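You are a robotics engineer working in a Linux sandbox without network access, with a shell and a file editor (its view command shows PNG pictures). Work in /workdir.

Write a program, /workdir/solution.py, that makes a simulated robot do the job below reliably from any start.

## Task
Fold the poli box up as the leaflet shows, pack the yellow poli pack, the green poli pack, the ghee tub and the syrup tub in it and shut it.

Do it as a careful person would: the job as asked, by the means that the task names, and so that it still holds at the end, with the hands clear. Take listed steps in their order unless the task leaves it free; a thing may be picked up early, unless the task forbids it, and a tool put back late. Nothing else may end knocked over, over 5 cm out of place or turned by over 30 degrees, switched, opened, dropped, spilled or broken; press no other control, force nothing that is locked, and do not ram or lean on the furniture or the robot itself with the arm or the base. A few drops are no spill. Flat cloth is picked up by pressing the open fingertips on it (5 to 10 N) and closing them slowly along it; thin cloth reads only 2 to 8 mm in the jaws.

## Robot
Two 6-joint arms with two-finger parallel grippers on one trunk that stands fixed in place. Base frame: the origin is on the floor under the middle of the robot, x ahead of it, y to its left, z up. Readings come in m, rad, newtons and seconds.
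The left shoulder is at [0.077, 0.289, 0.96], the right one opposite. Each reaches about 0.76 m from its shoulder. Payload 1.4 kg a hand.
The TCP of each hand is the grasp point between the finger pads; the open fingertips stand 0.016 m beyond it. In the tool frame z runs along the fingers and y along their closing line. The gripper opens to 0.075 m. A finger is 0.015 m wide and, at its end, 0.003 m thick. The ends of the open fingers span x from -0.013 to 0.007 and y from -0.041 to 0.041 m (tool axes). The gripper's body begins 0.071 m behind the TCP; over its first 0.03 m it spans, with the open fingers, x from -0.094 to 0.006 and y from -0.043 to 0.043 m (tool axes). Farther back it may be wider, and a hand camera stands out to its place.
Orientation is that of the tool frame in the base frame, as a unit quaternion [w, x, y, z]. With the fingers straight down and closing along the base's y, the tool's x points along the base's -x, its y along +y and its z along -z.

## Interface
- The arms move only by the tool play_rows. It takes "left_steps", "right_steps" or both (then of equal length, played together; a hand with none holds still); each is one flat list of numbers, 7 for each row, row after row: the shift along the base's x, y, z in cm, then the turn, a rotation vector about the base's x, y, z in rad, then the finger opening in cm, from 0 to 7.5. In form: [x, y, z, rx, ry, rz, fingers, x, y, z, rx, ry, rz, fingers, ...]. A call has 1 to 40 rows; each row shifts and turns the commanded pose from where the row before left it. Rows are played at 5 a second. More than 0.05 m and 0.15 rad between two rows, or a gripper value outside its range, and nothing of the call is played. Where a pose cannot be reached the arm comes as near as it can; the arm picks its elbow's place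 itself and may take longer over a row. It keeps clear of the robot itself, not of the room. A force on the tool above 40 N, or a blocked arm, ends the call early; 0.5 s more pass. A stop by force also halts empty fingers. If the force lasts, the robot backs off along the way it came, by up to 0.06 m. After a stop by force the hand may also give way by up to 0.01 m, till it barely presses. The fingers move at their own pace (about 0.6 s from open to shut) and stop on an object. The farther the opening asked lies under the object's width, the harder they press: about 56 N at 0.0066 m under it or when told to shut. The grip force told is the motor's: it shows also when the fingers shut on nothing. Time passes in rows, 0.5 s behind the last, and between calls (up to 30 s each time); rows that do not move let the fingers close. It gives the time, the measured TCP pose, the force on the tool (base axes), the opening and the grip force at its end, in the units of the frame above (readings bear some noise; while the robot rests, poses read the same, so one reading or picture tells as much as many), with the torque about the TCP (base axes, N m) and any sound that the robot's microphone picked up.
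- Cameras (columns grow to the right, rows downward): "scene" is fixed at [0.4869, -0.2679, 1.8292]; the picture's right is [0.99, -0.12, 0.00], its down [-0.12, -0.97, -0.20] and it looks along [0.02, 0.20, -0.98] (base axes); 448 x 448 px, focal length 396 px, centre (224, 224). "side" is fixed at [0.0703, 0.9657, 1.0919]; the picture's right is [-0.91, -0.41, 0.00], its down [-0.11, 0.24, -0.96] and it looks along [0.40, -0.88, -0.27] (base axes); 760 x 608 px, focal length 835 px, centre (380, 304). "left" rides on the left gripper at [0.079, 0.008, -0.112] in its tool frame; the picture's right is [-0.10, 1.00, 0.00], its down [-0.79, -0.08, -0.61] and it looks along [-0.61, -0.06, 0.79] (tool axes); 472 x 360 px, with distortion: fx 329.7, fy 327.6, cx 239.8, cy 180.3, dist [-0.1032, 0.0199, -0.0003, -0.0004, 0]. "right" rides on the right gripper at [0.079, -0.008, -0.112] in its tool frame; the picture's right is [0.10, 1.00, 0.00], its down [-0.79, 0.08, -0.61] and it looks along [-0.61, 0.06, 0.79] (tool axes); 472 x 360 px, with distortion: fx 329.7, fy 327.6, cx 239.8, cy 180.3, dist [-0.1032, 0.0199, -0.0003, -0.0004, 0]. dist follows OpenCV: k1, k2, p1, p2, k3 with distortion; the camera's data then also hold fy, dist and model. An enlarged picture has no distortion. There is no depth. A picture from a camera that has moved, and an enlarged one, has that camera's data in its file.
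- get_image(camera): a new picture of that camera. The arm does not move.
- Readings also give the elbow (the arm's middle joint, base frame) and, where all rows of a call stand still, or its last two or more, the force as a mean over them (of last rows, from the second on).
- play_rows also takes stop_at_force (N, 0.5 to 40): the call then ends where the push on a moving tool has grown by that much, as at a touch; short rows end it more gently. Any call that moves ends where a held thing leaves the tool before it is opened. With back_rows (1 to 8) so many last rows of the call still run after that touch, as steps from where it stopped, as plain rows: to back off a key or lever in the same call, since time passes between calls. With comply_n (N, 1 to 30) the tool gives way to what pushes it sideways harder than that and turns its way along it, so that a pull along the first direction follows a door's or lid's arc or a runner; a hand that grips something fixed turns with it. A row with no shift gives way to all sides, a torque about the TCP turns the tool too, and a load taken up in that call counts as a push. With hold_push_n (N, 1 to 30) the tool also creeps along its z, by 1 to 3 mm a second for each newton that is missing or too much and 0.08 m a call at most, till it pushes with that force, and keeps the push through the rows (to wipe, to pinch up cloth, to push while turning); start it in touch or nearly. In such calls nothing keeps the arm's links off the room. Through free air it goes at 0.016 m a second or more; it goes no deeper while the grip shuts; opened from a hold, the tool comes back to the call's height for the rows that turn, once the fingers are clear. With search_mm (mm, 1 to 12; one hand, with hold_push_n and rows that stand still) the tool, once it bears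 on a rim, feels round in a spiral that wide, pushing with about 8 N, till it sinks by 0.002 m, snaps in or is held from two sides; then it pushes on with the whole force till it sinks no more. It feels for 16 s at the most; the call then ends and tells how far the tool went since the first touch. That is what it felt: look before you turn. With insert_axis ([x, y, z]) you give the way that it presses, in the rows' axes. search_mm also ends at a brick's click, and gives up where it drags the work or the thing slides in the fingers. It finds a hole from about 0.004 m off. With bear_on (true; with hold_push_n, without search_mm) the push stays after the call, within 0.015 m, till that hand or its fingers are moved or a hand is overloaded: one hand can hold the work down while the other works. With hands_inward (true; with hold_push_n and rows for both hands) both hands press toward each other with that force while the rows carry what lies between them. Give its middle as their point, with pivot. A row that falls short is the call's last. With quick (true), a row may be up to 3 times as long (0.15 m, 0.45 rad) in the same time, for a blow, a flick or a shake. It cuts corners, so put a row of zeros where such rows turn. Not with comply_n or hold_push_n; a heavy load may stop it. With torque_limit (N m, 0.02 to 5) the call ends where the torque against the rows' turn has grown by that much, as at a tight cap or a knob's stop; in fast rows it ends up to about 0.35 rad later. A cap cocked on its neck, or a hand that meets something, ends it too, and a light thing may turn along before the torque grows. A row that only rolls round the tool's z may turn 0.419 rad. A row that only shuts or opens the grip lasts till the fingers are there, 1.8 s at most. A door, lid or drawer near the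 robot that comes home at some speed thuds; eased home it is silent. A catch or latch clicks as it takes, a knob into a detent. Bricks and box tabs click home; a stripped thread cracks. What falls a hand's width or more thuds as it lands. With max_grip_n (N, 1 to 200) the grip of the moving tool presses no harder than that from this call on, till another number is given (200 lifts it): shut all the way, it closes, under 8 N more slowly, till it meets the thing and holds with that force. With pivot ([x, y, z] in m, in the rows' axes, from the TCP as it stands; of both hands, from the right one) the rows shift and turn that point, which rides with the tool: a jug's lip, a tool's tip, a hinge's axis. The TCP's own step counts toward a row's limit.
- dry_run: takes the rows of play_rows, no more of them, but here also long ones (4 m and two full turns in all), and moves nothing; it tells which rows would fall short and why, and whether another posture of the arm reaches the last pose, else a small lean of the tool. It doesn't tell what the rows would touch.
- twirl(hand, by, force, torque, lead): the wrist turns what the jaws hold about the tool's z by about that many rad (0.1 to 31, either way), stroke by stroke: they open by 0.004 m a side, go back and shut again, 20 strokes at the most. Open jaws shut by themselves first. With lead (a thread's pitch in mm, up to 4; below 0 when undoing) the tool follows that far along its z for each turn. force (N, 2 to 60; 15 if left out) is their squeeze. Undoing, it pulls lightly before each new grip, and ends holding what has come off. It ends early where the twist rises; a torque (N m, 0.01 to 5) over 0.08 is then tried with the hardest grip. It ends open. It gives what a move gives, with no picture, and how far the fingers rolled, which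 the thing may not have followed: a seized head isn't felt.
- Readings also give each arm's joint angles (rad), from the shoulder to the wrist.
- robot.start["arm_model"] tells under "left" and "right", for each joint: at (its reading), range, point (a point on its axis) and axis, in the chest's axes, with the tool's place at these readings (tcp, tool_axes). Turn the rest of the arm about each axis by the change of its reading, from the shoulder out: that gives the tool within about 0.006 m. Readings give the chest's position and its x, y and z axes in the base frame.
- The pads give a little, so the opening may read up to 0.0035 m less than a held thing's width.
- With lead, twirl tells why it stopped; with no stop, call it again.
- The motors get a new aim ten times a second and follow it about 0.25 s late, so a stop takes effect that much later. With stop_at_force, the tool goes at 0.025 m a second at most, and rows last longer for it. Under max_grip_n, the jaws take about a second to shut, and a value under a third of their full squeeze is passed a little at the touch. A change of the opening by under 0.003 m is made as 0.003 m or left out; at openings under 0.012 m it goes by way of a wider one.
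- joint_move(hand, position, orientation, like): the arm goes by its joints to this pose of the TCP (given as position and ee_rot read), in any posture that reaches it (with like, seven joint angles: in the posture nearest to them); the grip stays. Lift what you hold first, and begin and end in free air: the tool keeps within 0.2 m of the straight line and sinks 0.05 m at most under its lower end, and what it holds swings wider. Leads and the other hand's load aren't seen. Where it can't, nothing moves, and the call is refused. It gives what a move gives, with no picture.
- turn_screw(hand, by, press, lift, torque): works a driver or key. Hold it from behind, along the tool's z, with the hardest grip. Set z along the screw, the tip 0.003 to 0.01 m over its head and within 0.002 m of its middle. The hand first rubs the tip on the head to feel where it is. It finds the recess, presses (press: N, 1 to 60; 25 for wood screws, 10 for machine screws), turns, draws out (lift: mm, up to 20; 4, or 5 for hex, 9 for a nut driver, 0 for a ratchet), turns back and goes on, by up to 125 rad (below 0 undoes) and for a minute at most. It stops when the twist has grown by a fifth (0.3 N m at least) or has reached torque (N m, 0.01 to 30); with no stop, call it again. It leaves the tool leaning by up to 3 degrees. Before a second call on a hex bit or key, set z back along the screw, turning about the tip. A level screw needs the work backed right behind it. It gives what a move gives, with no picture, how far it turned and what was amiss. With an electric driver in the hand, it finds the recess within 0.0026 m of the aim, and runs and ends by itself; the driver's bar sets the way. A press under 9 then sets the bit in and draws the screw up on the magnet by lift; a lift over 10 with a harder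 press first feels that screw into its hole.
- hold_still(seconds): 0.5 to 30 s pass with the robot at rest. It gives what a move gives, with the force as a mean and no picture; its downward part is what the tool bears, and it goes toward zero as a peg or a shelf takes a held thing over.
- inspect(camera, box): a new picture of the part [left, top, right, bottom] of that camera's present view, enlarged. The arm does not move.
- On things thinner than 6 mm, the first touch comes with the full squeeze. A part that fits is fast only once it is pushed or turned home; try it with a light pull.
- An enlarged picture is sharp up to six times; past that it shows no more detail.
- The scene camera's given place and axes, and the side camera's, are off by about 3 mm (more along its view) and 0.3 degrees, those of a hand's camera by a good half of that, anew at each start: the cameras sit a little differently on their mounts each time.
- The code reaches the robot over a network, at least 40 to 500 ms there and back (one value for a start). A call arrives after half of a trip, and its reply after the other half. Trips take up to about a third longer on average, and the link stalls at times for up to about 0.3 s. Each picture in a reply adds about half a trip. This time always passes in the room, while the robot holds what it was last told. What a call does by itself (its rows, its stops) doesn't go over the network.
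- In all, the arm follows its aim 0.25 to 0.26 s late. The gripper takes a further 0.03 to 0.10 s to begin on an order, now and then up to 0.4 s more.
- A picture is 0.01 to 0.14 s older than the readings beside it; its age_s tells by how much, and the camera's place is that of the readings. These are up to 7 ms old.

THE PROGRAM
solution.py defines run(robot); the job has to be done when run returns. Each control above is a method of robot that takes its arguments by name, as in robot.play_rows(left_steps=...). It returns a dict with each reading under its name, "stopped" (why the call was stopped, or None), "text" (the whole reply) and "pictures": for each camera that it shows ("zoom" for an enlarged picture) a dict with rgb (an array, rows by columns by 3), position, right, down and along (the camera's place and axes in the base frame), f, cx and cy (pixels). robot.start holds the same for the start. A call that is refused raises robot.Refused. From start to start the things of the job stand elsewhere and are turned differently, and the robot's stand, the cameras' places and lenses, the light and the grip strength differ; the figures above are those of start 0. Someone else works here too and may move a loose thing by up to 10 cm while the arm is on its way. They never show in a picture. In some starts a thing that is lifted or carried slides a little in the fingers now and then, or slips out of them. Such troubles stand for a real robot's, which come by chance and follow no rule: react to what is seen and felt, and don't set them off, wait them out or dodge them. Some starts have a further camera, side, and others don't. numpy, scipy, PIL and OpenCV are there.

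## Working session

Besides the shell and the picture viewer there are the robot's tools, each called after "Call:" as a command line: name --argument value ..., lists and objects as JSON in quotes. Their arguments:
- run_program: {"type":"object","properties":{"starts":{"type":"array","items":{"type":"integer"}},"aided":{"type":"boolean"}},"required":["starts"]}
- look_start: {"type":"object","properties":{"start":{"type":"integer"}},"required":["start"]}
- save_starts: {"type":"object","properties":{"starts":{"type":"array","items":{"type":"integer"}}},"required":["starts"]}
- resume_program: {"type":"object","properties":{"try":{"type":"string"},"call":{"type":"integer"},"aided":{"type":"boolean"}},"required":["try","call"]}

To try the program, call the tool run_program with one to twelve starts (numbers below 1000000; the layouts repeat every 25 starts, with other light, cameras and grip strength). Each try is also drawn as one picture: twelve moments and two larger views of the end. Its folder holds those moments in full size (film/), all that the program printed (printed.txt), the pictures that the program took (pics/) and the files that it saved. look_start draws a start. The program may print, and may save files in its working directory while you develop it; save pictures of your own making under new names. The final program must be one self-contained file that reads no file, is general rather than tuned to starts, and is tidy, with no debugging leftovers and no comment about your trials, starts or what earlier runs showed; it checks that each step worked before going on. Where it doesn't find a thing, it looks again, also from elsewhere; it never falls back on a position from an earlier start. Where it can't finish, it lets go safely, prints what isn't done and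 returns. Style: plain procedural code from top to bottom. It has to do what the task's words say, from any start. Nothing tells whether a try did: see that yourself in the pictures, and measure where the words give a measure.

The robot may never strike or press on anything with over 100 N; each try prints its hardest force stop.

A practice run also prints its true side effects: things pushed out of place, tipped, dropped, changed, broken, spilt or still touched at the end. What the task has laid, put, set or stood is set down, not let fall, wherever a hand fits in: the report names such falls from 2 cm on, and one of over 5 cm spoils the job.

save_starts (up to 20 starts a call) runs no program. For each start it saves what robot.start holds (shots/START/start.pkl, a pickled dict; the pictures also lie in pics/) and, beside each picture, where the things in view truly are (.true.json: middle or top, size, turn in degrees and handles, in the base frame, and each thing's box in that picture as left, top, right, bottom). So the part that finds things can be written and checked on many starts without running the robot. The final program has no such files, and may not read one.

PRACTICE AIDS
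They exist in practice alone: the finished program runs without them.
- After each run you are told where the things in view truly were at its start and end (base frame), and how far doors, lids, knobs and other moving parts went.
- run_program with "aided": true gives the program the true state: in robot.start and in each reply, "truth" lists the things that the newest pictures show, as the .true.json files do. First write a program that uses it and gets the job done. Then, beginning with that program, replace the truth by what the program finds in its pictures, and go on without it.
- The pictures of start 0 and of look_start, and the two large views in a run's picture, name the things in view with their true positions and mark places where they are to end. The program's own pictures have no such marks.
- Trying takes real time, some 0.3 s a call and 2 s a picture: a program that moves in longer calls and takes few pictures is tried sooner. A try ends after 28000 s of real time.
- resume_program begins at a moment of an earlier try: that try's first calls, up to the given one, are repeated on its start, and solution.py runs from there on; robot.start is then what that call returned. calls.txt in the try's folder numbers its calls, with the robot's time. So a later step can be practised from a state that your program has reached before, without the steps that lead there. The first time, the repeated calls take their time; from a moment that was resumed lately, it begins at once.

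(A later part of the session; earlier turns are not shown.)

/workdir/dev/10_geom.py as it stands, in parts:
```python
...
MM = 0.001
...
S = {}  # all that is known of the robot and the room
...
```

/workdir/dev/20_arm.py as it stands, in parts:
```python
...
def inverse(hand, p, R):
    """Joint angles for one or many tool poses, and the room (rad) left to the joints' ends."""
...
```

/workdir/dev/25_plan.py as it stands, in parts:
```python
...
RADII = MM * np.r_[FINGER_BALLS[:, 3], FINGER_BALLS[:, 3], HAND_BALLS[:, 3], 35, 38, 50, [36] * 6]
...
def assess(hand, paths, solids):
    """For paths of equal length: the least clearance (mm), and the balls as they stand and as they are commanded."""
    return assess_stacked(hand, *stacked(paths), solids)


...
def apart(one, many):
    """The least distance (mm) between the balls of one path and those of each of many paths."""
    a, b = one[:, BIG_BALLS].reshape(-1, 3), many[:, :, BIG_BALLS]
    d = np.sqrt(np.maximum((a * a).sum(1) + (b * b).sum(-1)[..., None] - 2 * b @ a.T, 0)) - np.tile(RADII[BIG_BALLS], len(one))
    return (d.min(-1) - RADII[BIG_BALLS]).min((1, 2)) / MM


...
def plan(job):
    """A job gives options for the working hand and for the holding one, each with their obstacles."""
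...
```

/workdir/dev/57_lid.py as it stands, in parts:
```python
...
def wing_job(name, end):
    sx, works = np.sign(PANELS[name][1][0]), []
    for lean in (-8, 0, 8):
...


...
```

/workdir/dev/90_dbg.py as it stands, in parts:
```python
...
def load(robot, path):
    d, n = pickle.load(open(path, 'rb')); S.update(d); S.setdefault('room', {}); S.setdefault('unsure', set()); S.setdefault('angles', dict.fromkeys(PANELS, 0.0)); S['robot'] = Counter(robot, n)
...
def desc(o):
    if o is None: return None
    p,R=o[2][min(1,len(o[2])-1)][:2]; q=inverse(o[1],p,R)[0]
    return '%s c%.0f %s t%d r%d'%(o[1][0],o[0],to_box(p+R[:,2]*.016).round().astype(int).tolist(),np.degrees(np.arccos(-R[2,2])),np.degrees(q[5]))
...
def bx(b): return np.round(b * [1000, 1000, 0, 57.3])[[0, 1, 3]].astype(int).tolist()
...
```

```bash
cd /workdir && cat dev/50_fold.py dev/52_pry.py dev/53_drag.py dev/55_fold2.py
```

```text
# ---------------------------------------------------------------- folding

TORQUE = 1.6  # what a crease needs to go on folding, N mm for each mm of its length
OVERFOLD = 152.0  # folded this far, a crease comes back to about a right angle


def springs_back_to(angle):
    return max(0.0, 0.62 * (angle - 13))


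def on_panel(name, point, angle=None):
    """Where a point of the flat blank is now, or would be with its panel at this angle."""
    point = np.asarray(point, float)
    while name != "base":
        parent, hinge, axis, _ = PANELS[name]
        hinge = np.array([*hinge, CARD / 2])
        point = turn(axis, S["angles"][name] if angle is None else angle) @ (point - hinge) + hinge
        name, angle = parent, None
    return point


def facing(out, flip):
    """Tool axes with the fingers straight down, closing along a direction."""
    return np.array([np.cross(flip * out, -EZ), flip * out, -EZ]).T


def pad_corner(axes, side, opening):
    """The lowest corner of a finger's pad, in the tool frame."""
    return np.array([np.clip(-60 * axes[2, 0], -6.3, 6.3), side * opening / 2, TIP])


def holds_at(places, press, push=(0, 0, 0)):
    """Options for pressing the blank on the table with shut fingers, at places (cost, x, y)."""
    options = []
    for hand in HANDS:
        for cost, x, y in places:
            ahead = turn(EZ, heading(hand, to_world([x, y, 0])) - np.degrees(S["box"][3]))
            for tilt, sway in ((0, 0), (15, -15), (15, 15), (22, 0), (32, -15), (32, 15), (35, 0), (46, 0)):
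                for roll in (-90, -45, 0, 45, 90):
                    axes = ahead @ turn(EY, -tilt) @ turn(EX, sway) @ turn(EZ, roll) @ DOWN
                    pose = tool((x, y, CARD + 2 + tilt / 15), axes, 0, force=np.add(push, -EZ * press))
                    options.append((cost + tilt / 12 + abs(sway) / 15 + abs(roll) / 60, hand, [pose], press))
    return options


def take_hold(hold):
    _, hand, (pose,), press = hold
    loose = (*pose[:3], NO_LOAD)
    travel(hand, (pose[0] + EZ * 0.012, *loose[1:]))
    move(hand, loose, loaded(pose, -EZ * press), step=4)


def loaded(pose, force):
    """The pose with a force (base frame) at the fingertips."""
    return (*pose[:3], np.r_[force, np.cross(pose[1][:, 2] * TIP * MM, force)])


def work(hand, poses, hold, step=5.0, rows=1):
    """Move one hand while the other holds the blank down and against its push."""
    path, last = [], S["aim"][hand]
    for pose in poses:
        path += line(last, pose, step, rows)
        last = pose
    held = [loaded(hold[2][0], -0.65 * pose[3][:3] * [1, 1, 0] - EZ * hold[3]) for pose in path]
    return play({hand: path, hold[1]: held})


def pry_poses(name, y, upright):
    """One fingertip bears on the base by the crease, while the other is squeezed against the side's edge and takes it up."""
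    _, point, axis, _ = PANELS[name]
    out = np.cross(EZ, axis)
    side = np.sign(upright[:, 1] @ out)

    def pose(angle, off=0.0, up=0.0, load=1.0, spread=0.0):
        tip = on_panel(name, [139.6 * out[0], y, 0], angle) + out * off
        span = tip - [point[0] - 7 * out[0], y, CARD + angle / 28]
        axes, opening = turn(axis, np.degrees(np.arctan2(span[2], span @ out))) @ upright, np.linalg.norm(span)
        outer = turn(axis, angle) @ (EZ * min(angle / 13, 1) * TORQUE * 186 / 48 - out * 12) * (off == 0) - EZ * spread
        net = -(EZ * 20 + out * 4.5 * (off == 0)) * load
        return tool(tip - span + EZ * up, axes, opening, pad_corner(axes, -side, opening), net, np.cross(span * MM, outer))

    down = [pose(0, 6, up=12, load=0), pose(0, 6, load=0), pose(0, 6, spread=5)]
    lift = [pose(0, spread=5)] * 4 + [pose(0, spread=1)] + [pose(a) for a in np.linspace(3, 27, 9)]
    return down, lift, [pose(27, 6, load=0.8), pose(20, 10, up=6, load=0)]


def pry_job(name):
    works = []
    for y in (-55, 0, 55):
        for flip in (-1, 1):
            for lean in (-30, -15, 0, 15, 30):
                down, lift, away = strokes = pry_poses(name, y, turn(EX, lean) @ facing(EX, flip))
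                works += [(abs(lean) / 2 + abs(y) / 30, hand, [down[0], lift[0], lift[-1], away[-1]], strokes) for hand in HANDS]
    return works, panels((name, name.replace("side", "front ear"), name.replace("side", "back ear"))), [], []


def side_stroke(name, y, upright):
    """A pad goes under the edge of a side that stands off the table, takes it right over and lets it back."""
    _, point, axis, _ = PANELS[name]
    out, rest = np.cross(EZ, axis), S["angles"][name]
    side = np.sign(upright[:, 1] @ out)

    def pose(angle, under, share=0.0, push=0.0, off=0.0, down=0.0):
        wedge, opening = np.interp(angle, (35, 110), (15, -12)), np.interp(angle, (95, 140), (75, 30))
        axes, M = turn(axis, -wedge) @ upright, turn(axis, angle)
        past = np.clip((angle + wedge - 85) / 10, 0, 1)
        tip = on_panel(name, [139.6 * out[0], y, 0], angle) - under * (turn(axis, max(angle, 90 - wedge)) @ out) + off * out
        torque = share * TORQUE * 186 * np.interp(angle, (40, 70, 135, 150), (1, 0.8, 0.8, 1.3))
        return tool(tip, axes, opening, pad_corner(axes, side, opening), M @ (EZ * torque / (48 - under * past) - out * push) - EZ * down)

    gap = min(49.5 * np.sin(np.radians(rest)), 15.0)
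    stroke = [pose(rest, -12, off=11), pose(rest, gap, off=10, down=3 * (gap < 15)),
              pose(rest, gap, 0, 2, down=2 * (gap < 15)), pose(rest + 3, gap, 0.2, 4 * (gap < 15))]
    stroke += [pose(a, np.interp(a, (50, 85), (gap, 15)), min(1.0, (a - rest) / (rest / 0.62 + 13 - rest)), np.interp(a, (25, 55), (4, 2.5)))
               for a in np.linspace(rest + 13, OVERFOLD + 6, 12)]
    return stroke + [pose(a, 15, (a - 90) / 85, 1) for a in (135, 115, 95)] + [pose(85, 4, off=12)]


def side_job(name):
    sign = np.sign(PANELS[name][1][0])
    works = []
    for y in (-70, -35, 0, 35, 70):
        for flip in (-1, 1):
            for lean in (-30, -15, 0, 15, 30):
                stroke = side_stroke(name, y, turn(EX, lean) @ facing(EX, flip))
                works += [(abs(lean) / 3 + abs(y) / 30, hand, [stroke[k] for k in (1, 4, 7, 10, 13, 15)], stroke) for hand in HANDS]
    moving = [name, name.replace("side", "front ear"), name.replace("side", "back ear")]
    places = [(max(0, -sign * x - 20) / 5 + abs(y) / 40, x, y) for x in sign * np.array([-55, -35, -15]) for y in (-85, -55, -20, 20, 55, 85)]
    solids = panels() + panels(**{name: 120}) + panels(**{name: OVERFOLD})
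    return works, panels(moving), holds_at(places, 15, (sign * 5, 0, 0)), solids


def drag_job(target):
    """A hand and a place on a standing side by which the box can be brought to a new pose."""
    works = []
    for name in ("left side", "right side"):
        if S["angles"][name] > 60:
            for y in (-55, -20, 20, 55):
                for flip in (-1, 1):
                    for lean in (-35, -18, 0, 18, 35):
                        axes = turn(EX, lean) @ facing(EX, flip)
                        grip = tool((PANELS[name][1][0], y, 28), axes, 30)
                        path = [raised(grip, 85), grip] + [carried(grip, S["box"] + (target - S["box"]) * s) for s in (0.33, 0.67, 1)]
                        path.append(raised(path[-1], 85))
                        works += [(abs(lean) / 5 + abs(y) / 30, hand, path, name) for hand in HANDS]
    return works, [], [], []


def carried(pose, box):
    """Where a pose that keeps its place on the box is when the box has been moved."""
    M = rot(EZ * (box[3] - S["box"][3]))
    return box[:3] + M @ (pose[0] - S["box"][:3]), M @ pose[1], *pose[2:]


def drag(option, target):
    _, hand, (above, grip, *_), _ = option
    travel(hand, above)
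    move(hand, grip, step=10)
    shut = (*grip[:2], 0.0, NO_LOAD)
    play({hand: [shut] * 4})
    print('  pinch', gap(hand))
    move(hand, *[carried(shut, S["box"] + (target - S["box"]) * s) for s in np.linspace(0, 1, 9)[1:]], step=12)
    end = carried(grip, target)
    S["box"] = target
    play({hand: [end] * 4})
    move(hand, raised(end, 85), step=12)


def stations(may_turn):
    """Poses to which the box can be slid without meeting anything."""
    start, points = S["box"], outline_points(S["angles"], step=25)
    boxes = np.mgrid[0.26:0.54:0.025, -0.25:0.36:0.03, 0:1, -6:7].reshape(4, -1).T * [1, 1, 0, np.radians(10)] + start * [0, 0, 1, 1]
    boxes = boxes[(S["top"][cells(boxes)] > 60) & (may_turn | (boxes[:, 3] == start[3]))]
    least = min(elbow_room(start[None], points)[0] - 3, 5)
    for s in (1, 0.5, 0.75, 0.25, 0.12, 0.37, 0.62, 0.87):
        boxes = boxes[elbow_room(start + (boxes - start) * s, points) > (10 if s == 1 else least)]
    return boxes


def rough_merits(options, boxes):
    """For each of many poses of the box, the merit of the best option, the box's own panels left aside."""
    merits = np.full(len(boxes), -np.inf)
    spins = np.array([rot(EZ * (box[3] - S["box"][3])) for box in boxes])
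    for cost, hand, path, _ in sorted(options, key=lambda option: option[0]):
        p, R, opening, load = (a[0] for a in stacked([path]))
        p, R = (p - S["box"][:3]) @ spins.swapaxes(1, 2) + boxes[:, None, :3], spins[:, None] @ R
        fit = np.flatnonzero((merits < 20 - cost) & (inverse(hand, p, R)[1].min(1) > 0.03))
        if len(fit):
            load = (load.reshape(-1, 3) @ spins[fit].swapaxes(1, 2)).reshape(len(fit), -1, 6)
            gaps = assess_stacked(hand, p[fit], R[fit], opening + 0 * load[..., 0], load, [])[0]
            merits[fit] = np.maximum(merits[fit], np.where(gaps > 0, np.minimum(gaps, 20) - cost, -np.inf))
    return merits


def best_station(job, may_turn=True):
    """The merit, pose and drag of the best place for a job."""
    start, boxes, best = S["box"], stations(may_turn), (-np.inf, None, None)
    works, _, _, _, *shapes = job()
    if shapes:
        boxes = boxes[elbow_room(boxes, swept(shapes)) > 10]
    if not len(boxes):
        return best
    way = np.linalg.norm((boxes - start) * [1, 1, 0, 0.15], axis=1)
    reach = np.max([np.linalg.norm((boxes[:, :3] - S["feet"][hand][0])[:, :2], axis=1) for hand in HANDS], 0)
    merits = rough_merits(works, boxes) - 15 * way - 100 * np.maximum(reach - 0.52, 0)
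    for _ in range(12):
        k = merits.argmax()
        if merits[k] + 50 <= best[0] + 3:
            break
        option = plan(lambda: drag_job(boxes[k]))[1]
        if option:
            S["box"] = boxes[k]
            best = max(best, (plan(job)[0] - 15 * way[k], boxes[k], option), key=lambda entry: entry[0])
            S["box"] = start
        merits[np.linalg.norm((boxes - boxes[k]) * [1, 1, 0, 0.15], axis=1) < 0.04] = -np.inf
    return best


def pinching(name, tip, way, flip, opening=0.0, back=0.0, **angles):
    """The pose that has a panel between the fingers; they point `way` degrees from the flat blank's X."""
    R, t = panel_frames({**S["angles"], **angles})[name]
    z = turn(EZ, way) @ EX
    axes = np.array([np.cross(flip * EZ, z), flip * EZ, z]).T
    return tool(R @ ([*tip, CARD / 2] - back * z) + t, R @ axes, opening)


def ear_stroke(name, flip, lean, end):
    """The fingers take the ear from above and turn it about its crease, while the side leans out a little."""
    sx, sy = np.sign(PANELS[name][3][0])
    side, rest = PANELS[name][0], S["angles"][name]
    tip = sx * 121, sy * (93.3 + (42 if flip * sx * sy < 0 else 33))

    def pose(angle, opening=0.0, back=0.0):
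        return pinching(name, tip, 90 + sx * 90 + lean, flip, opening, back, **{name: angle, side: 88})

    last = springs_back_to(end)
    return ([pose(rest, 40, 35), pose(rest, 40), pose(rest)], [pose(a) for a in np.linspace(rest, end, 13)[1:]],
            [pose(a) for a in np.linspace(end, last, 7)[1:]], [pose(last, 30), pose(last, 30, 35)])


def flat_places():
    """Where the blank may be held against a level push."""
    places = [(0, x, y) for x in (-50, 0, 50) for y in (-55, 0, 55)]
    return places + [(1, x, y) for x in (-60, 0, 60) for y in (-180, -125, 125, 190, 260)]


def ear_job(name):
    works = []
    for end in (158, 100):
        if springs_back_to(end) > S["angles"][name] + 35 or end > 150:
            for flip in (-1, 1):
                for lean in (-15, 0, 15):
                    come, fold, _, go = strokes = ear_stroke(name, flip, lean, end)
                    keys = come[:2] + fold[1::2] + go[1:]
                    works += [(abs(lean) / 3 + (end < 150) * 12, hand, keys, strokes) for hand in HANDS]
    solids = panels() + panels(**{name: 60}) + panels(**{name: 120})
    return works, panels((name, PANELS[name][0])), holds_at(flat_places(), 8), solids


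def wall_end(x, front, top, inner):
    """A point on the free edge of the inner wall, the wall's normal and the way out along it."""
    R, t = panel_frames({**S["angles"], "front wall": front, "wall top": top, "inner wall": inner})["inner wall"]
    return R @ [x, -198, 0] + t, R[:, 2], -R[:, 1]


def wall_lift(x, upright):
    """A pad bears against the free edge of the flat front wall and lifts it."""
    axes = turn(EX, 3) @ upright

    def pose(front, share=0.0, push=0.0, off=0.0, down=0.0, up=0.0):
        tip = wall_end(x, front, 8 * share, 7 * share)[0] - EY * off + EZ * up
        return tool(tip, axes, 75, pad_corner(axes, -np.sign(upright[1, 1]), 75), EY * push + EZ * (2 * share - down))

    return [pose(0, off=11, up=10), pose(0, off=11), pose(0, off=10, down=4), pose(0, 0, 2, down=4), pose(0, 0, 6.5, down=4),
            pose(0, 0, 6.5), pose(6, 0.5, 6), pose(13, 1, 5), pose(25, 1, 4.3), pose(42, 1, 3.8), pose(30, 0.5, 2), pose(18, off=14)]


def wall_roll(x, upright):
    """The inner finger takes the wall up and rolls it over, while the outer one comes down behind it and backs it up."""
    need = TORQUE * 180
    front, top, inner = (S["angles"][name] for name in ("front wall", "wall top", "inner wall"))

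    def pose(front, top, inner, lever=np.inf, push=0.0, off=0.0):
        total = front + top + inner
        axes = turn(EX, np.interp(total, (190, 255), (15, 0))) @ upright
        end, normal, out = wall_end(x, front, top, inner)
        margin = min(np.interp(total, (150, 190), (19, 11)), end[2] - 3)
        tip = end - margin * (out if total > 90 else EZ) - 1.5 * (normal if total > 90 else EY) - EY * off
        opening = max(0.0, (tip[1] + 96.5 + np.interp(total, (190, 230), (5, 0))) / abs(axes[1, 1]))
        force = normal * need / (lever - margin * (total > 90)) - out * push - EZ * np.interp(total, (205, 240), (0, 9))
        at = pad_corner(axes, np.sign(upright[1, 1]), opening + 3) - EZ * 1.5
        backing = max(0.0, (1.25 * need + np.cross(tip - [x, -96.5, 1.5], force)[0]) / 45) * (total > 190)
        pose = tool(tip, axes, opening, at, force)
        return (*pose[:3], pose[3] + tool(tip, axes, opening, at + axes.T @ ([x, -98, 46] - tip), EY * backing)[3])

    stroke = [pose(front, top, inner, off=14), pose(front, top, inner, push=2.5)]
    stroke += [pose(a, top + 7, inner + 6, 100, np.interp(a, (20, 60), (3, 1))) for a in np.linspace(front + 13, 90, 6)]
    stroke += [pose(90, a, inner + 11, 59, 2) for a in np.linspace(top + 15, 90, 6)]
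    return stroke + [pose(90, 90, a, 46.5) for a in np.linspace(inner + 24, 76, 6)]


def wall_job(stroke, keys):
    works = []
    for x in (-20, 0, 20):
        for flip in (-1, 1):
            for lean in (-35, -22, -10, 0, 10, 22, 35):
                poses = stroke(x, turn(EY, lean) @ facing(EY, flip))
                works += [(abs(lean) / 3 + abs(x) / 20, hand, [poses[k] for k in keys], poses) for hand in HANDS]
    places = [(abs(x) / 30 + max(0, y - 30) / 8, x, y) for x in (-50, -25, 0, 25, 50) for y in (10, 35, 55, 70)]
    moving = ("front wall", "wall top", "inner wall", "left front ear", "right front ear")
    return works, panels(moving), holds_at(places, 14, (0, -5, 0)), panels()
```

```bash
cd /workdir && cat dev/57_lid.py dev/90_dbg.py; cat tmp/env.py tmp/why.py; cat dev/build.sh
```

```text
def exerting(pose, point, force, moment=(0, 0, 0)):
    """The pose with a force at a point and a moment, given in the box frame."""
    B = box_axes()
    return (*pose[:3], np.r_[B @ force, np.cross(to_world(point) - pose[0], B @ force) + B @ moment])


def tilt_stroke(name, y, lean, flip, end):
    """The fingers take a side and stand the box on its back, so that the table folds the back wall."""
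    sx = np.sign(PANELS[name][1][0])

    def pose(tilt, opening=0.0, back=0.0, share=0.0):
        held = pinching(name, (sx * 113, y), 90 + sx * (90 - lean), flip, opening, back, base=tilt)
        return exerting(held, (0, 96.5, 0), -EZ * 2.5 * share, -EX * 0.3 * share)

    return ([pose(0, 30, 50), pose(0, 30), pose(0)], [pose(a, share=1) for a in np.linspace(0, end, 11)[1:]],
            [pose(a, share=max(0.0, a / end * 2 - 1)) for a in np.linspace(end, 0, 11)[1:]], [pose(0, 30), pose(0, 30, 50)])


def tilt_job(end):
    works = []
    for name in ("left side", "right side"):
        for y in (-10, 25, 45, 65):
            for flip in (-1, 1):
                for lean in (10, 22, 34, 46, 58):
                    come, fold, back, go = strokes = tilt_stroke(name, y, lean, flip, end)
                    keys = come[:2] + fold[1::2] + back[4:5] + go
                    works += [(abs(lean - end / 2) / 8, hand, keys, strokes) for hand in HANDS]
    rest = {"back wall": springs_back_to(end - 5)}
    states = [{}, {}] + [{"base": a, "back wall": a} for a in np.r_[np.linspace(0, end, 6)[1:], end / 2]] + [rest, rest]
    return works, sweeping(states, ("left side", "right side")), [], [], *states[2::2]


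def lid_state(total):
    """How the back wall and the lid share a push that brings the lid to this angle from the table."""
    wall, lid = S["angles"]["back wall"], S["angles"]["lid"]
    first = min(1.0, (total - wall - lid) / (90 - wall + 11 + 0.6 * lid))
    return {"back wall": wall + (90 - wall) * first, "lid": total - wall - (90 - wall) * first}


def on_lid(x, length, state):
    """A point on the outside of the lid, so far from its crease, and the way in which it is pushed shut."""
    R, t = panel_frames({**S["angles"], **state})["lid"]
    return R @ [x, 144.6 + length, 0] + t, R[:, 2]


def lid_stroke(x, axes, totals):
    """The shut fingers take the lid by its end and push it over."""
    def pose(total, share, off=0.0):
        length = np.interp(total, (90, 150), (195, 120)) if total > 90 else 223
        point, normal = on_lid(x, length, lid_state(total))
        tip = point + axes[:, 2] * 28 * (total <= 90) + EY * (5 + off)
        return tool(tip, axes, 0, force=normal * share * TORQUE * 180 / length)

    rest = S["angles"]["back wall"] + S["angles"]["lid"]
    return [pose(totals[0], 0, 25)] + [pose(a, 0.8) for a in totals[1:]], [pose(a, 0.3) for a in totals[-2:3:-1]] + [pose(65, 0, 30)]


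def lid_job(end):
    totals = np.linspace(S["angles"]["back wall"] + S["angles"]["lid"], end, 9)
    works = []
    for x in (-50, 0, 50):
        for roll in range(0, 360, 45):
            for lean in (-30, 0, 30):
                for tilt in (0, 20):
                    strokes = lid_stroke(x, turn(EX, -tilt) @ turn(EY, lean) @ turn(EZ, roll) @ DOWN, totals)
                    works += [(abs(lean) / 6 + abs(x) / 25 + tilt / 10, hand, strokes[0], strokes) for hand in HANDS]
    states = [lid_state(a) for a in totals]
    places = [(abs(x) / 30, x, y) for x in (-40, 0, 40) for y in (-50, -30, -10)]
    return works, sweeping(states, ("lid", "lid flap")), holds_at(places, 12), sweeping(states), *states[::2]


def roll_stroke(name, tip, way, flip, end, yielding={}):
    """The fingers take a panel and turn it about its crease; the panels that bear it give way to the angles given."""
    rest, last = S["angles"][name], springs_back_to(end)

    def state(angle, share):
        return {name: angle, **{k: S["angles"][k] + (v - S["angles"][k]) * share for k, v in yielding.items()}}

    def pose(angle, share=0.0, opening=0.0, back=0.0):
        return pinching(name, tip, way, flip, opening, back, **state(angle, share))

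    fold, back = np.linspace((rest, 0), (end, 1), 13)[1:], np.linspace((end, 1), (last, 0), 7)[1:]
    strokes = ([pose(rest, 0, 45, 40), pose(rest, 0, 45), pose(rest)], [pose(*a) for a in fold], [pose(*a) for a in back],
               [pose(last, 0, 25), pose(last, 0, 25, 40)])
    return strokes, strokes[0][:2] + strokes[1][1::2] + strokes[3][1:], [state(*a) for a in [(rest, 0)] * 2 + [*fold[1::2], (last, 0)]]


def base_places():
    return [(0, x, y) for x in (-50, 0, 50) for y in (-55, -20, 20)]


def wing_job(name, end):
    sx, works = np.sign(PANELS[name][1][0]), []
    for lean in (-8, 0, 8):
        strokes, keys, states = roll_stroke(name, (sx * 114, 286), -90 - sx * lean, -sx, end)
        works += [(abs(lean) / 4, hand, keys, strokes) for hand in HANDS]
    return works, sweeping(states, (name, "lid"), ("lid flap",)), holds_at(base_places(), 10), sweeping(states), *states[::3]


def flap_job(end):
    works = []
    for x in (-40, 0, 40):
        for flip in (-1, 1):
            for lean in (-30, -15, 0, 15, 30):
                strokes, keys, states = roll_stroke("lid flap", (x, 344), lean - 90, flip, end, {"back wall": S["angles"]["back wall"] - 15})
                works += [(abs(lean) / 6 + abs(x) / 25, hand, keys, strokes) for hand in HANDS]
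    return works, sweeping(states, ("lid flap", "lid")), holds_at(base_places(), 10), sweeping(states), *states[::3]

import pickle, time
np.set_printoptions(precision=1, suppress=True, linewidth=200)
LOG = []
def dump(): pickle.dump(LOG, open('log.pkl', 'wb'))
class Counter:
    def __init__(s, r, n=0): s.r = r; s.n = n; s.start = getattr(r, "start", None); s.Refused = getattr(r, "Refused", None)
    def __getattr__(s, k):
        def f(**kw):
            s.n += 1
            s.last = getattr(s.r, k)(**kw)
            if k == 'play_rows' and not s.last['stopped'] and 'out of reach' not in s.last['text']:
                for h in HANDS:
                    LOG.append((h, s.n, h + '_steps' in kw, S['sent'][h], S['lead'][h], S['aim'][h], joints(h, s.last), s.last[h + '_position'], s.last[h + '_ee_rot'], s.last[h + '_wrist_force'], s.last[h + '_moment']))
            return s.last
        return f
def save(tag):
    print('SAVED', tag, 'call', S['robot'].n)
    pickle.dump(({k: v for k, v in S.items() if k != 'robot'}, S['robot'].n), open(f'state_{tag}.pkl', 'wb'))
def load(robot, path):
    d, n = pickle.load(open(path, 'rb')); S.update(d); S.setdefault('room', {}); S.setdefault('unsure', set()); S.setdefault('angles', dict.fromkeys(PANELS, 0.0)); S['robot'] = Counter(robot, n)
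SHORT = lambda n: ''.join(w[0] for w in n.split()[2:]).upper()
def angles(tag='', cam='scene'):
    if cam == 'scene': scene_picture(to_world([[-150, -200, 0], [150, -200, 0], [-150, 200, 0], [150, 200, 0]])); r = S['robot'].last
    elif cam == 'side': r = side()
    else: r = S['robot'].get_image(camera=cam)
    T = r.get('truth', [])
    b = [t for t in T if t['name'] == 'poli box']
    print(tag, '#%d' % S['robot'].n, ' '.join(f"{SHORT(t['name'])}={t['now']:.0f}" for t in T if 'now' in t and abs(t['now']) > .6), [(to_box(t['centre']).round(), round(t['yaw'] - np.degrees(S['box'][3]), 1), t['tilt']) for t in b])
def side(at=(0, 0, 40), size=0.3):
    c = camera_of(S['side']); P = to_world(at); u = project(c, P); s = size / 2 * c['f'] / ((P - c['position']) @ c['axes'][:, 2])
    H, W = c['rgb'].shape[:2]; s = min(s, H / 2 - 1); u = np.clip(u, s, [W - s, H - s])
    return S['robot'].inspect(camera='side', box=[int(u[0] - s), int(u[1] - s), int(u[0] + s), int(u[1] + s)])
def show(h, tag=''):
    p, R = true_pose(h)[:2]; a = S['aim'][h]; B = box_axes()
    print(tag, h[0], 'tip', to_box(p + R[:, 2] * TIP * MM), 'lag', (p - a[0]) @ B / MM, 'rot', np.degrees(rotvec(R @ a[1].T)) @ B, 'F', felt(h)[:3] @ B, 'gap %.1f' % (S['reply'][h + '_finger_gap'] / MM), S['reply']['stopped'] or '', [l for l in S['reply']['text'].split('\n') if 'sound' in l or 'click' in l or 'short' in l] or '')
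def setup(robot):
    begin(Counter(robot)); S['room'] = {}; S['angles'] = dict.fromkeys(PANELS, 0.0); S['side'] = robot.start['pictures'].get('side')
    S['flat edges'] = flat_edges(); S['sights'] = []; S['cal']['scene'] = np.zeros(6)
    first = camera_of(robot.start['pictures']['scene']); first['hidden'] = robot_mask(first, robot.start)
    retract()
    S['scene'] = scene_picture(); S['scene']['hidden'] = robot_mask(S['scene'], S['reply'])
    S['box'], score = find_blank(S['scene'], TABLE); S['first'] = first
    read_room([first, S['scene']])
    S['traypic'] = scene_picture(S['tray'][0] + np.array([(1, 1, 0), (1, -1, 0), (-1, 1, 0), (-1, -1, 0)]) * 0.15)
    sight_blank(scene_picture(to_world([[-150, -210, 0], [150, -210, 0], [-150, 370, 0], [150, 370, 0]])), 12)
    solve_calibration()
    for h in HANDS:
        calibrate(h, 6); park(h)
    print(S['box'] * [1000, 1000, 1000, 57.296], score)
    save('cal')
def tips(h, t=''):
    p, R = true_pose(h)[:2]; g = S['reply'][h + '_finger_gap'] / MM
    print(t, 'tips', to_box(p + R @ [0, -g / 2, 16] * MM), to_box(p + R @ [0, g / 2, 16] * MM), 'F', felt(h)[:3] @ box_axes(), 'gap %.1f grip %.1f' % (g, S['reply'][h + '_finger_force']), S['reply']['stopped'] or '')
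def truth(cam='scene'):
    if cam == 'scene': scene_picture(to_world([[-150, -200, 0], [150, -200, 0], [-150, 200, 0], [150, 200, 0]])); r = S['robot'].last
    elif cam == 'side': r = side()
    else: r = S['robot'].get_image(camera=cam)
    return r.get('truth', [])
def tsync(tag='', cam='side'):
    T = truth(cam); b = [t for t in T if t['name'] == 'poli box']
    if b:
        v = np.r_[b[0]['centre'][:2], 0, np.radians(b[0]['yaw'])]
        if 'toff' not in S: S['toff'] = S['box'] - v
        old = S['box'].copy(); S['box'] = v + S['toff']
        d = (S['box'] - old) * [1000, 1000, 1000, 57.3]
    print(tag, '#%d' % S['robot'].n, ' '.join(f"{SHORT(t['name'])}={t['now']:.0f}" for t in T if 'now' in t and t['name'][9:] in PANELS and abs(t['now'] - S['angles'][t['name'][9:]]) > .9), ('moved', d[[0, 1, 3]].round().tolist(), 'tilt', b[0]['tilt']) if b and (np.abs(d).max() > 1.1 or b[0]['tilt']) else '')
    return {t['name'][9:]: t['now'] for t in T if 'now' in t}
def fp(panel, p, **ang):
    A = {n: 0.0 for n in PANELS}; A.update({k.replace('_', ' '): v for k, v in ang.items()})
    R, t = panel_frames(A)[panel]; return R @ np.array(p, float) + t
def check(h, poses, tag=''):
    r = [inverse(h, *p[:2])[1] for p in poses]
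    if min(r) < 0.02: print('ROOM', tag, h, np.round(r, 2).tolist())
def desc(o):
    if o is None: return None
    p,R=o[2][min(1,len(o[2])-1)][:2]; q=inverse(o[1],p,R)[0]
    return '%s c%.0f %s t%d r%d'%(o[1][0],o[0],to_box(p+R[:,2]*.016).round().astype(int).tolist(),np.degrees(np.arccos(-R[2,2])),np.degrees(q[5]))
def ts(tag='', cam=None):
    r = tsync(tag, cam or ('side' if S.get('side') else 'scene')); S['angles'].update({k: v for k, v in r.items() if k in PANELS}); return r
def lag(h):
    p, R = true_pose(h)[:2]; a = S['aim'][h]; B = box_axes()
    return 'lag %s F %s' % (((p + R[:, 2] * .016 - a[0] - a[1][:, 2] * .016) @ B / MM).round().astype(int), (felt(h)[:3] @ B).round().astype(int))
def do_ear(name):
    m, w, hold = ready(lambda: ear_job(name)); print(name, m, desc(w), desc(hold)); h = w[1]; come, fold, back, go = w[3]
    take_hold(hold); travel(h, come[0], 80); move(h, come[1], step=8); play({h: [come[2]] * 4}); ts('  g%.1f' % gap(h))
    move(h, *fold, step=10); ts('  ' + lag(h)); move(h, *back, step=10); play({h: [go[0]] * 3}); move(h, go[1], step=12)
    S['angles'][name] = 84
    park(h); park(hold[1]); ts('rest'); ts('rest', 'scene')
def drag1(h, d):
    hold = rank([o for o in holds_at([(0, 0, 0)], 9) if o[1] == h], panels())[0][1]; take_hold(hold); p = S['aim'][h]
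    move(h, loaded((p[0] + np.r_[d, 0] * MM, *p[1:]), np.r_[unit(d) * 3.2, -9]), step=12); move(h, (*S['aim'][h][:3], NO_LOAD)); park(h); ts('dragged')
def do_pry(name):
    m, w, _ = ready(lambda: pry_job(name)); h = w[1]; down, lift, away = w[3]; print('pry', name, round(m), desc(w))
    travel(h, down[0], 70); move(h, *down[1:], step=6)
    play({h: [(p, R, 0.0, f) for p, R, _, f in lift]}, max_grip_n=14); print('  gap %.1f grip %.1f' % (gap(h), S['reply'][h + '_finger_force']))
    S['aim'][h] = (*S['aim'][h][:2], gap(h), S['aim'][h][3])
    move(h, *away, step=10, max_grip_n=200); park(h); ts('  rest')
def do_side(name):
    m, w, hold = ready(lambda: side_job(name)); print(name, round(m), desc(w), desc(hold)); h = w[1]; stroke = w[3]
    take_hold(hold); travel(h, stroke[0], 60)
    for part in (stroke[:7], stroke[7:11], stroke[11:16]):
        bad = work(h, part, hold); ts('  ' + lag(h))
        if bad: raise Trouble(bad)
    work(h, stroke[16:], hold, 8)
    park(h); park(hold[1]); ts('rest')
def steps(h, poses, hold, n=1, step=5.0):
    for k in range(0, len(poses), n):
        bad = work(h, poses[k:k + n], hold, step); p, R = true_pose(h)[:2]
        ts('  %d %s g%.0f/%.0f' % (k, lag(h), gap(h), S['aim'][h][2]))
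        if bad: raise Trouble(bad)
def bx(b): return np.round(b * [1000, 1000, 0, 57.3])[[0, 1, 3]].astype(int).tolist()
def ready(job, good=52):
    r = plan(job)
    for k in range(2):
        if r[0] < good - 25 * k:
            m, box, option = best_station(job); print('station %.0f %.0f' % (r[0], m), box is not None and bx(box), desc(option))
            if m > r[0] + 4:
                drag(option, box); park(option[1]); ts('  dragged', 'scene'); r = plan(job)
    return r
def room(i):
    r = pickle.load(open('/workdir/tmp/rooms.pkl', 'rb'))[i]; S.update({k: r[k] for k in ('room', 'free', 'top', 'tray')})
def near(): 
    T=truth('side' if S.get('side') else 'scene'); return ' '.join(f"{SHORT(t['name'])}={t['now']:.0f}" for t in T if 'now' in t)
def goto(x,y,yaw):
    box=np.array([x*MM,y*MM,S['box'][2],np.radians(yaw)]); o=plan(lambda: drag_job(box))[1]; drag(o,box); park(o[1]); ts('  dragged','scene')
def do_roll(name,job,end,dwell=0.5):
    m, w, hold = ready(job); print(name, round(m), desc(w), desc(hold)); h = w[1]; come, fold, back, go = w[3]
    take_hold(hold); travel(h, come[0], 80); move(h, come[1], step=8); play({h: [come[2]] * 4}); ts('  g%.1f' % gap(h))
    move(h, *fold, step=10); S['robot'].hold_still(seconds=dwell); ts('  g%.1f ' % gap(h) + lag(h)); move(h, *back, step=10); play({h: [go[0]] * 3}); ts('  open'); move(h, go[1], step=12)
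    S['angles'][name]=springs_back_to(end); ts('  off')
    park(h); park(hold[1]); ts('rest')
import pickle,sys,glob,json,time,os
os.chdir('/workdir'); sys.path.insert(0,'tmp')
for f in sorted(glob.glob('dev/[1-9]?_*.py')): exec(compile(open(f).read(),f,'exec'))
class Fake:
    def __init__(s,i): s.start=pickle.load(open(f'shots/{i}/start.pkl','rb'))
def things(i): return json.load(open(glob.glob(f'shots/{i}/pics/*scene.true.json')[0]))['things']
def true_box(i):
    b=[t for t in things(i) if t['name']=='poli box'][0]; return np.array([*b['centre'][:2],.74,np.radians(b['yaw'])])
exec(open('/workdir/tmp/why.py').read())
def why(job, n=3, holds=False):
    J=job(); works,solids=(J[2],J[3]) if holds else J[:2]
    if len(J)>4: print(' room',elbow_room(S['box'][None],swept(J[4:])), [ (k,round(((placed(swept(J[4:]),S['box'][None])@A.T-b).max(-1).min()/MM))) for k,(A,b) in {'shelf':SHELF,**S['room']}.items()])
    out=[]
    for o in works:
        hand=o[1]; p,R,opening,load=stacked([o[2]])
        q, room = inverse(hand, p, R)
        command = q + (jacobian(hand, q) @ load[..., None])[..., 0] / STIFFNESS
        room = np.minimum(room, np.minimum(command - S["ranges"][hand][:, 0], S["ranges"][hand][:, 1] - command).min(-1))
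        (middles, points), (sent, _) = balls(hand, q, opening), balls(hand, command, opening)
        g={'joint':np.minimum((room-.03)*.25,(room>.03)-.5),'table':np.delete(middles[..., 2] - RADII, TIP_BALLS, -1).min(-1) - TABLE + 0.012,'offset':2 * (0.1 - np.linalg.norm(forward(hand, command)[0] - p, axis=-1)),'shelf':np.minimum(distance(middles,SHELF),distance(sent,SHELF)-.012)}
        g.update({k:distance(middles,v) for k,v in S['room'].items()}); g.update({'s%d'%k:distance(middles,v) for k,v in enumerate(solids)})
        ua = np.stack([points[..., 1, :] + (points[..., 2, :] - points[..., 1, :]) * s for s in (-0.15, 0.1, 0.35, 0.6)], -2)
        own = np.linalg.norm(middles[..., FRONT_BALLS, None, :] - ua[..., None, :, :], axis=-1).min(-1)
        g['own']=(own - RADII[FRONT_BALLS]).min(-1) - 0.05
        bad=sorted([(round(v.min()/MM),k,int(v.argmin())) for k,v in g.items()])[:3]
        out.append((-(sum(min(b[0],0) for b in bad)+.01*bad[0][0]),desc(o),bad,np.degrees(q[0,bad[0][2] if bad[0][2]<q.shape[1] else 0]).round().astype(int).tolist()))
    for o in sorted(out,key=lambda e:e[0])[:n]: print('  ',*o[1:])
def trial(tag,job,**after):
    t=time.time(); r=plan(job); 
    if r[0]<52:
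        m,b,o=best_station(job); print(tag,'here %.0f station %.0f'%(r[0],m),b is not None and bx(b),desc(o))
        if b is not None and m>r[0]: S['box']=b; r=plan(job)
    print(tag,'%.0f'%r[0],desc(r[1]),desc(r[2]),'%.1fs'%(time.time()-t)); S['angles'].update({k.replace('_',' '):v for k,v in after.items()})
def at(x,y,yaw): S['box']=np.array([x*MM,y*MM,TABLE,np.radians(yaw)])
def scan(tag,job,boxes):
    b0=S['box'].copy(); out=[]
    for b in boxes:
        at(*b); r=plan(job); out.append('%s:%s'%(b,'%.0f%s'%(r[0],r[1][1][0]) if r[1] else '-'))
    S['box']=b0; print(tag,' '.join(out).replace(', ',','))
#!/bin/bash
# usage: dev/build.sh  (experiment on stdin)
cd /workdir; cat dev/[1-9]?_*.py > solution.py; cat >> solution.py; python3 -m py_compile solution.py
```

View /workdir/start0/pics/000_scene.png

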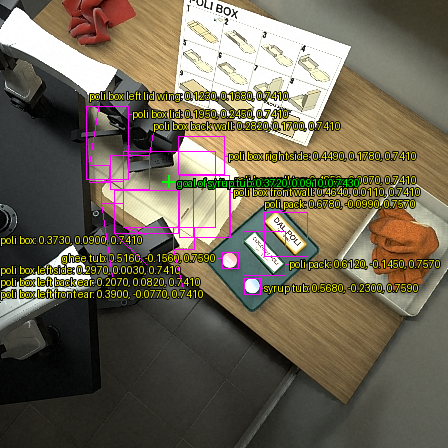

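```bash
cd /workdir && ls runs | tail -5; ls runs/062_start0 runs/062_start0/film; ls runs/062_start0/pics | tail -5; cat runs/062_start0/printed.txt; cat solution.py | tail -30
```

```text
058_start0
059_start0
060_start0
061_start0
062_start0
runs/062_start0:
calls.txt
film
film.png
pics
printed.txt
solution.py
state_flap.pkl
state_left.pkl

runs/062_start0/film:
00_1150s.png
01_1150s.png
02_1212s.png
03_1212s.png
04_1212s.png
05_1212s.png
06_1282s.png
07_1282s.png
08_1282s.png
09_1282s.png
10_1343s.png
11_1343s.png
532_zoom.png
534_zoom.json
534_zoom.png
537_zoom.json
537_zoom.png
station -inf 61 [535, 110, 103] l c4 [92, -20, 28] t18 r-23
  pinch 2.0
  dragged #423  ('moved', [-3.0, -7.0, -1.0], 'tilt', 0)
left lid wing 60 r c2 [-114, 219, 145] t37 r112 l c1 [50, 20, 5] t0 r-41
  g2.0 #429 BW=39 
short: ['right hand out of reach, approached as far as the arm can: row 18 (row 18: the arm would meet the other arm; short by 0.003 m and 0.122 rad)']
  g2.0 lag [0 0 0] F [0 0 0] #432 LLW=112 BW=41 L=12 
short: ['right hand out of reach, approached as far as the arm can: row 1 (row 1: the arm would meet the other arm; short by 0.005 m and 0.122 rad)']
  open #435 LLW=76 
  off #437 LLW=66 
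rest #441  
SAVED left call 441
lid flap 63 r c7 [-40, 256, 190] t50 r-54 l c1 [50, 20, 5] t0 r-41
  g2.0 #447  
  g2.0 lag [ 2 -2  2] F [ 1 -3  0] #450 LF=83 BW=23 L=15 
  open #453 LF=45 BW=37 
  off #455  
rest #458  
SAVED flap call 458
{'base': 0.0, 'left side': 88.7, 'right side': 88.7, 'left front ear': 89.6, 'right front ear': 89.6, 'left back ear': 84.4, 'right back ear': 85.0, 'front wall': 89.5, 'wall top': 79.5, 'inner wall': 99.5, 'back wall': 37.4, 'lid': 15.0, 'left lid wing': 65.9, 'right lid wing': 78.8, 'lid flap': 44.8}
    for k in range(0, len(poses), n):
        bad = work(h, poses[k:k + n], hold, step); p, R = true_pose(h)[:2]
        ts('  %d %s g%.0f/%.0f' % (k, lag(h), gap(h), S['aim'][h][2]))
        if bad: raise Trouble(bad)
def bx(b): return np.round(b * [1000, 1000, 0, 57.3])[[0, 1, 3]].astype(int).tolist()
def ready(job, good=52):
    r = plan(job)
    for k in range(2):
        if r[0] < good - 25 * k:
            m, box, option = best_station(job); print('station %.0f %.0f' % (r[0], m), box is not None and bx(box), desc(option))
            if m > r[0] + 4:
                drag(option, box); park(option[1]); ts('  dragged', 'scene'); r = plan(job)
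    return r
def room(i):
    r = pickle.load(open('/workdir/tmp/rooms.pkl', 'rb'))[i]; S.update({k: r[k] for k in ('room', 'free', 'top', 'tray')})
def near(): 
    T=truth('side' if S.get('side') else 'scene'); return ' '.join(f"{SHORT(t['name'])}={t['now']:.0f}" for t in T if 'now' in t)
def goto(x,y,yaw):
    box=np.array([x*MM,y*MM,S['box'][2],np.radians(yaw)]); o=plan(lambda: drag_job(box))[1]; drag(o,box); park(o[1]); ts('  dragged','scene')
def do_roll(name,job,end,dwell=0.5):
    m, w, hold = ready(job); print(name, round(m), desc(w), desc(hold)); h = w[1]; come, fold, back, go = w[3]
    take_hold(hold); travel(h, come[0], 80); move(h, come[1], step=8); play({h: [come[2]] * 4}); ts('  g%.1f' % gap(h))
    move(h, *fold, step=10); S['robot'].hold_still(seconds=dwell); ts('  g%.1f ' % gap(h) + lag(h)); move(h, *back, step=10); play({h: [go[0]] * 3}); ts('  open'); move(h, go[1], step=12)
    S['angles'][name]=springs_back_to(end); ts('  off')
    park(h); park(hold[1]); ts('rest')
def run(robot):
    load(robot,'/workdir/runs/061_start0/state_right.pkl')
    for n in ('left lid wing',):
        do_roll(n,lambda: wing_job(n,162),162,10); save(n.split()[0])
    do_roll('lid flap',lambda: flap_job(85),85); save('flap'); print(S['angles'])
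```

View /workdir/runs/062_start0/film.png

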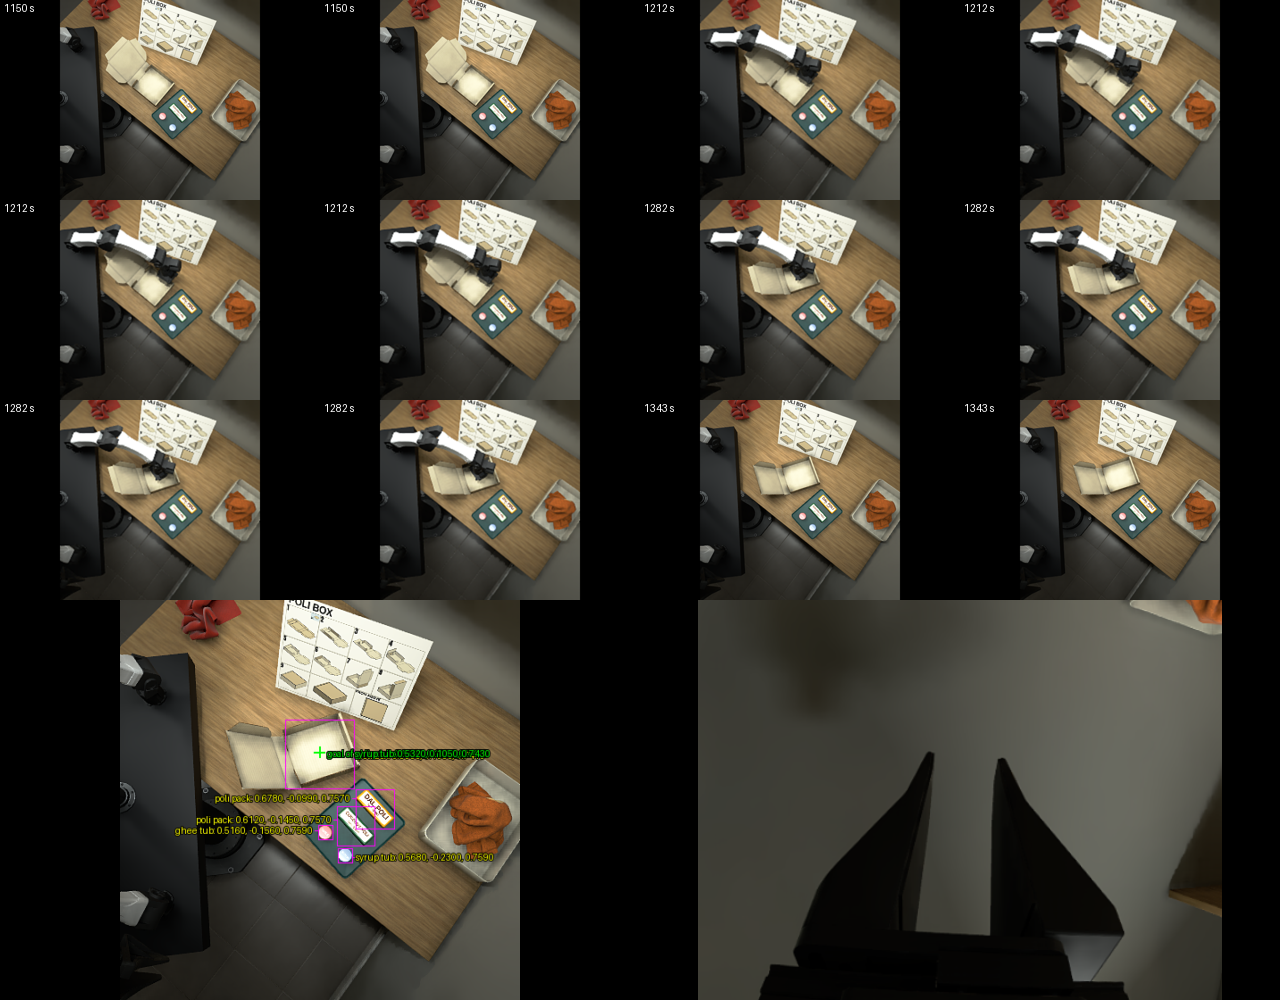

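View /workdir/runs/062_start0/pics/537_zoom.png

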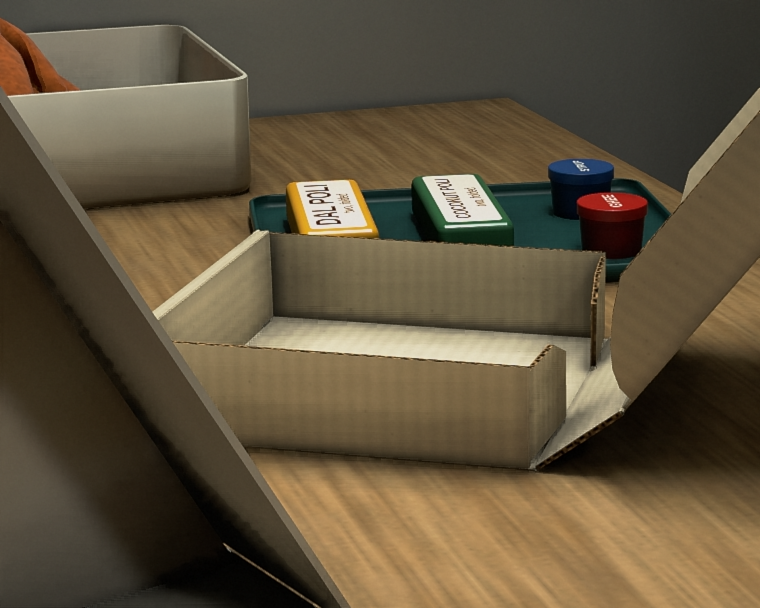

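```bash
cd /workdir && cat > /tmp/t.py <<'E'
exec(open('/workdir/tmp/env.py').read())
load(None,'/workdir/runs/062_start0/state_left.pkl'); S['angles']['left lid wing']=0.; S['angles'].update({'back wall':40,'lid':16})
print(bx(S['box']), S['room'].keys())
m,w,h=plan(lambda: wing_job('left lid wing',162)); print(m,desc(w),desc(h))
come,fold,back,go=w[3]
mh=assess(h[1],[h[2]],[])[1]
for p in fold:
    mw=assess(w[1],[[p]],[])[1][0]
    d=np.linalg.norm(mw[:,:,None,None]-mh[0][None,None],axis=-1)-RADII[None,:,None,None]-RADII
    i=np.unravel_index(d.argmin(),d.shape)
    print(round(apart(mw,mh)[0]), round(d.min()/MM), i[1],i[3], np.degrees(inverse(w[1],*p[:2])[0]).round())
E
python3 /tmp/t.py
```

```text
[531, 103, 102] dict_keys(['tray', 'leaflet'])
58.61720209266093 r c2 [-114, 212, 150] t34 r112 l c3 [0, -20, 6] t22 r41
140 140 0 30 [ 37.  -1. 132.  16.  96.  98.]
136 136 0 30 [ 37.   2. 126.  22.  96.  85.]
132 132 0 30 [ 38.   6. 119.  27.  97.  72.]
127 127 0 30 [ 39.   9. 113.  31.  98.  61.]
122 122 0 30 [ 42.  13. 106.  36. 100.  49.]
117 117 0 30 [ 44.  16. 101.  40. 103.  39.]
103 103 34 38 [ 47.  20.  96.  43. 105.  28.]
80 80 34 39 [ 50.  22.  93.  45. 108.  18.]
62 62 34 39 [ 53.  24.  91.  46. 111.   8.]
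51 51 34 40 [ 56.  26.  91.  46. 114.  -3.]
44 44 34 40 [ 59.  27.  92.  45. 116. -13.]
47 47 34 40 [ 61.  27.  94.  44. 119. -24.]
```

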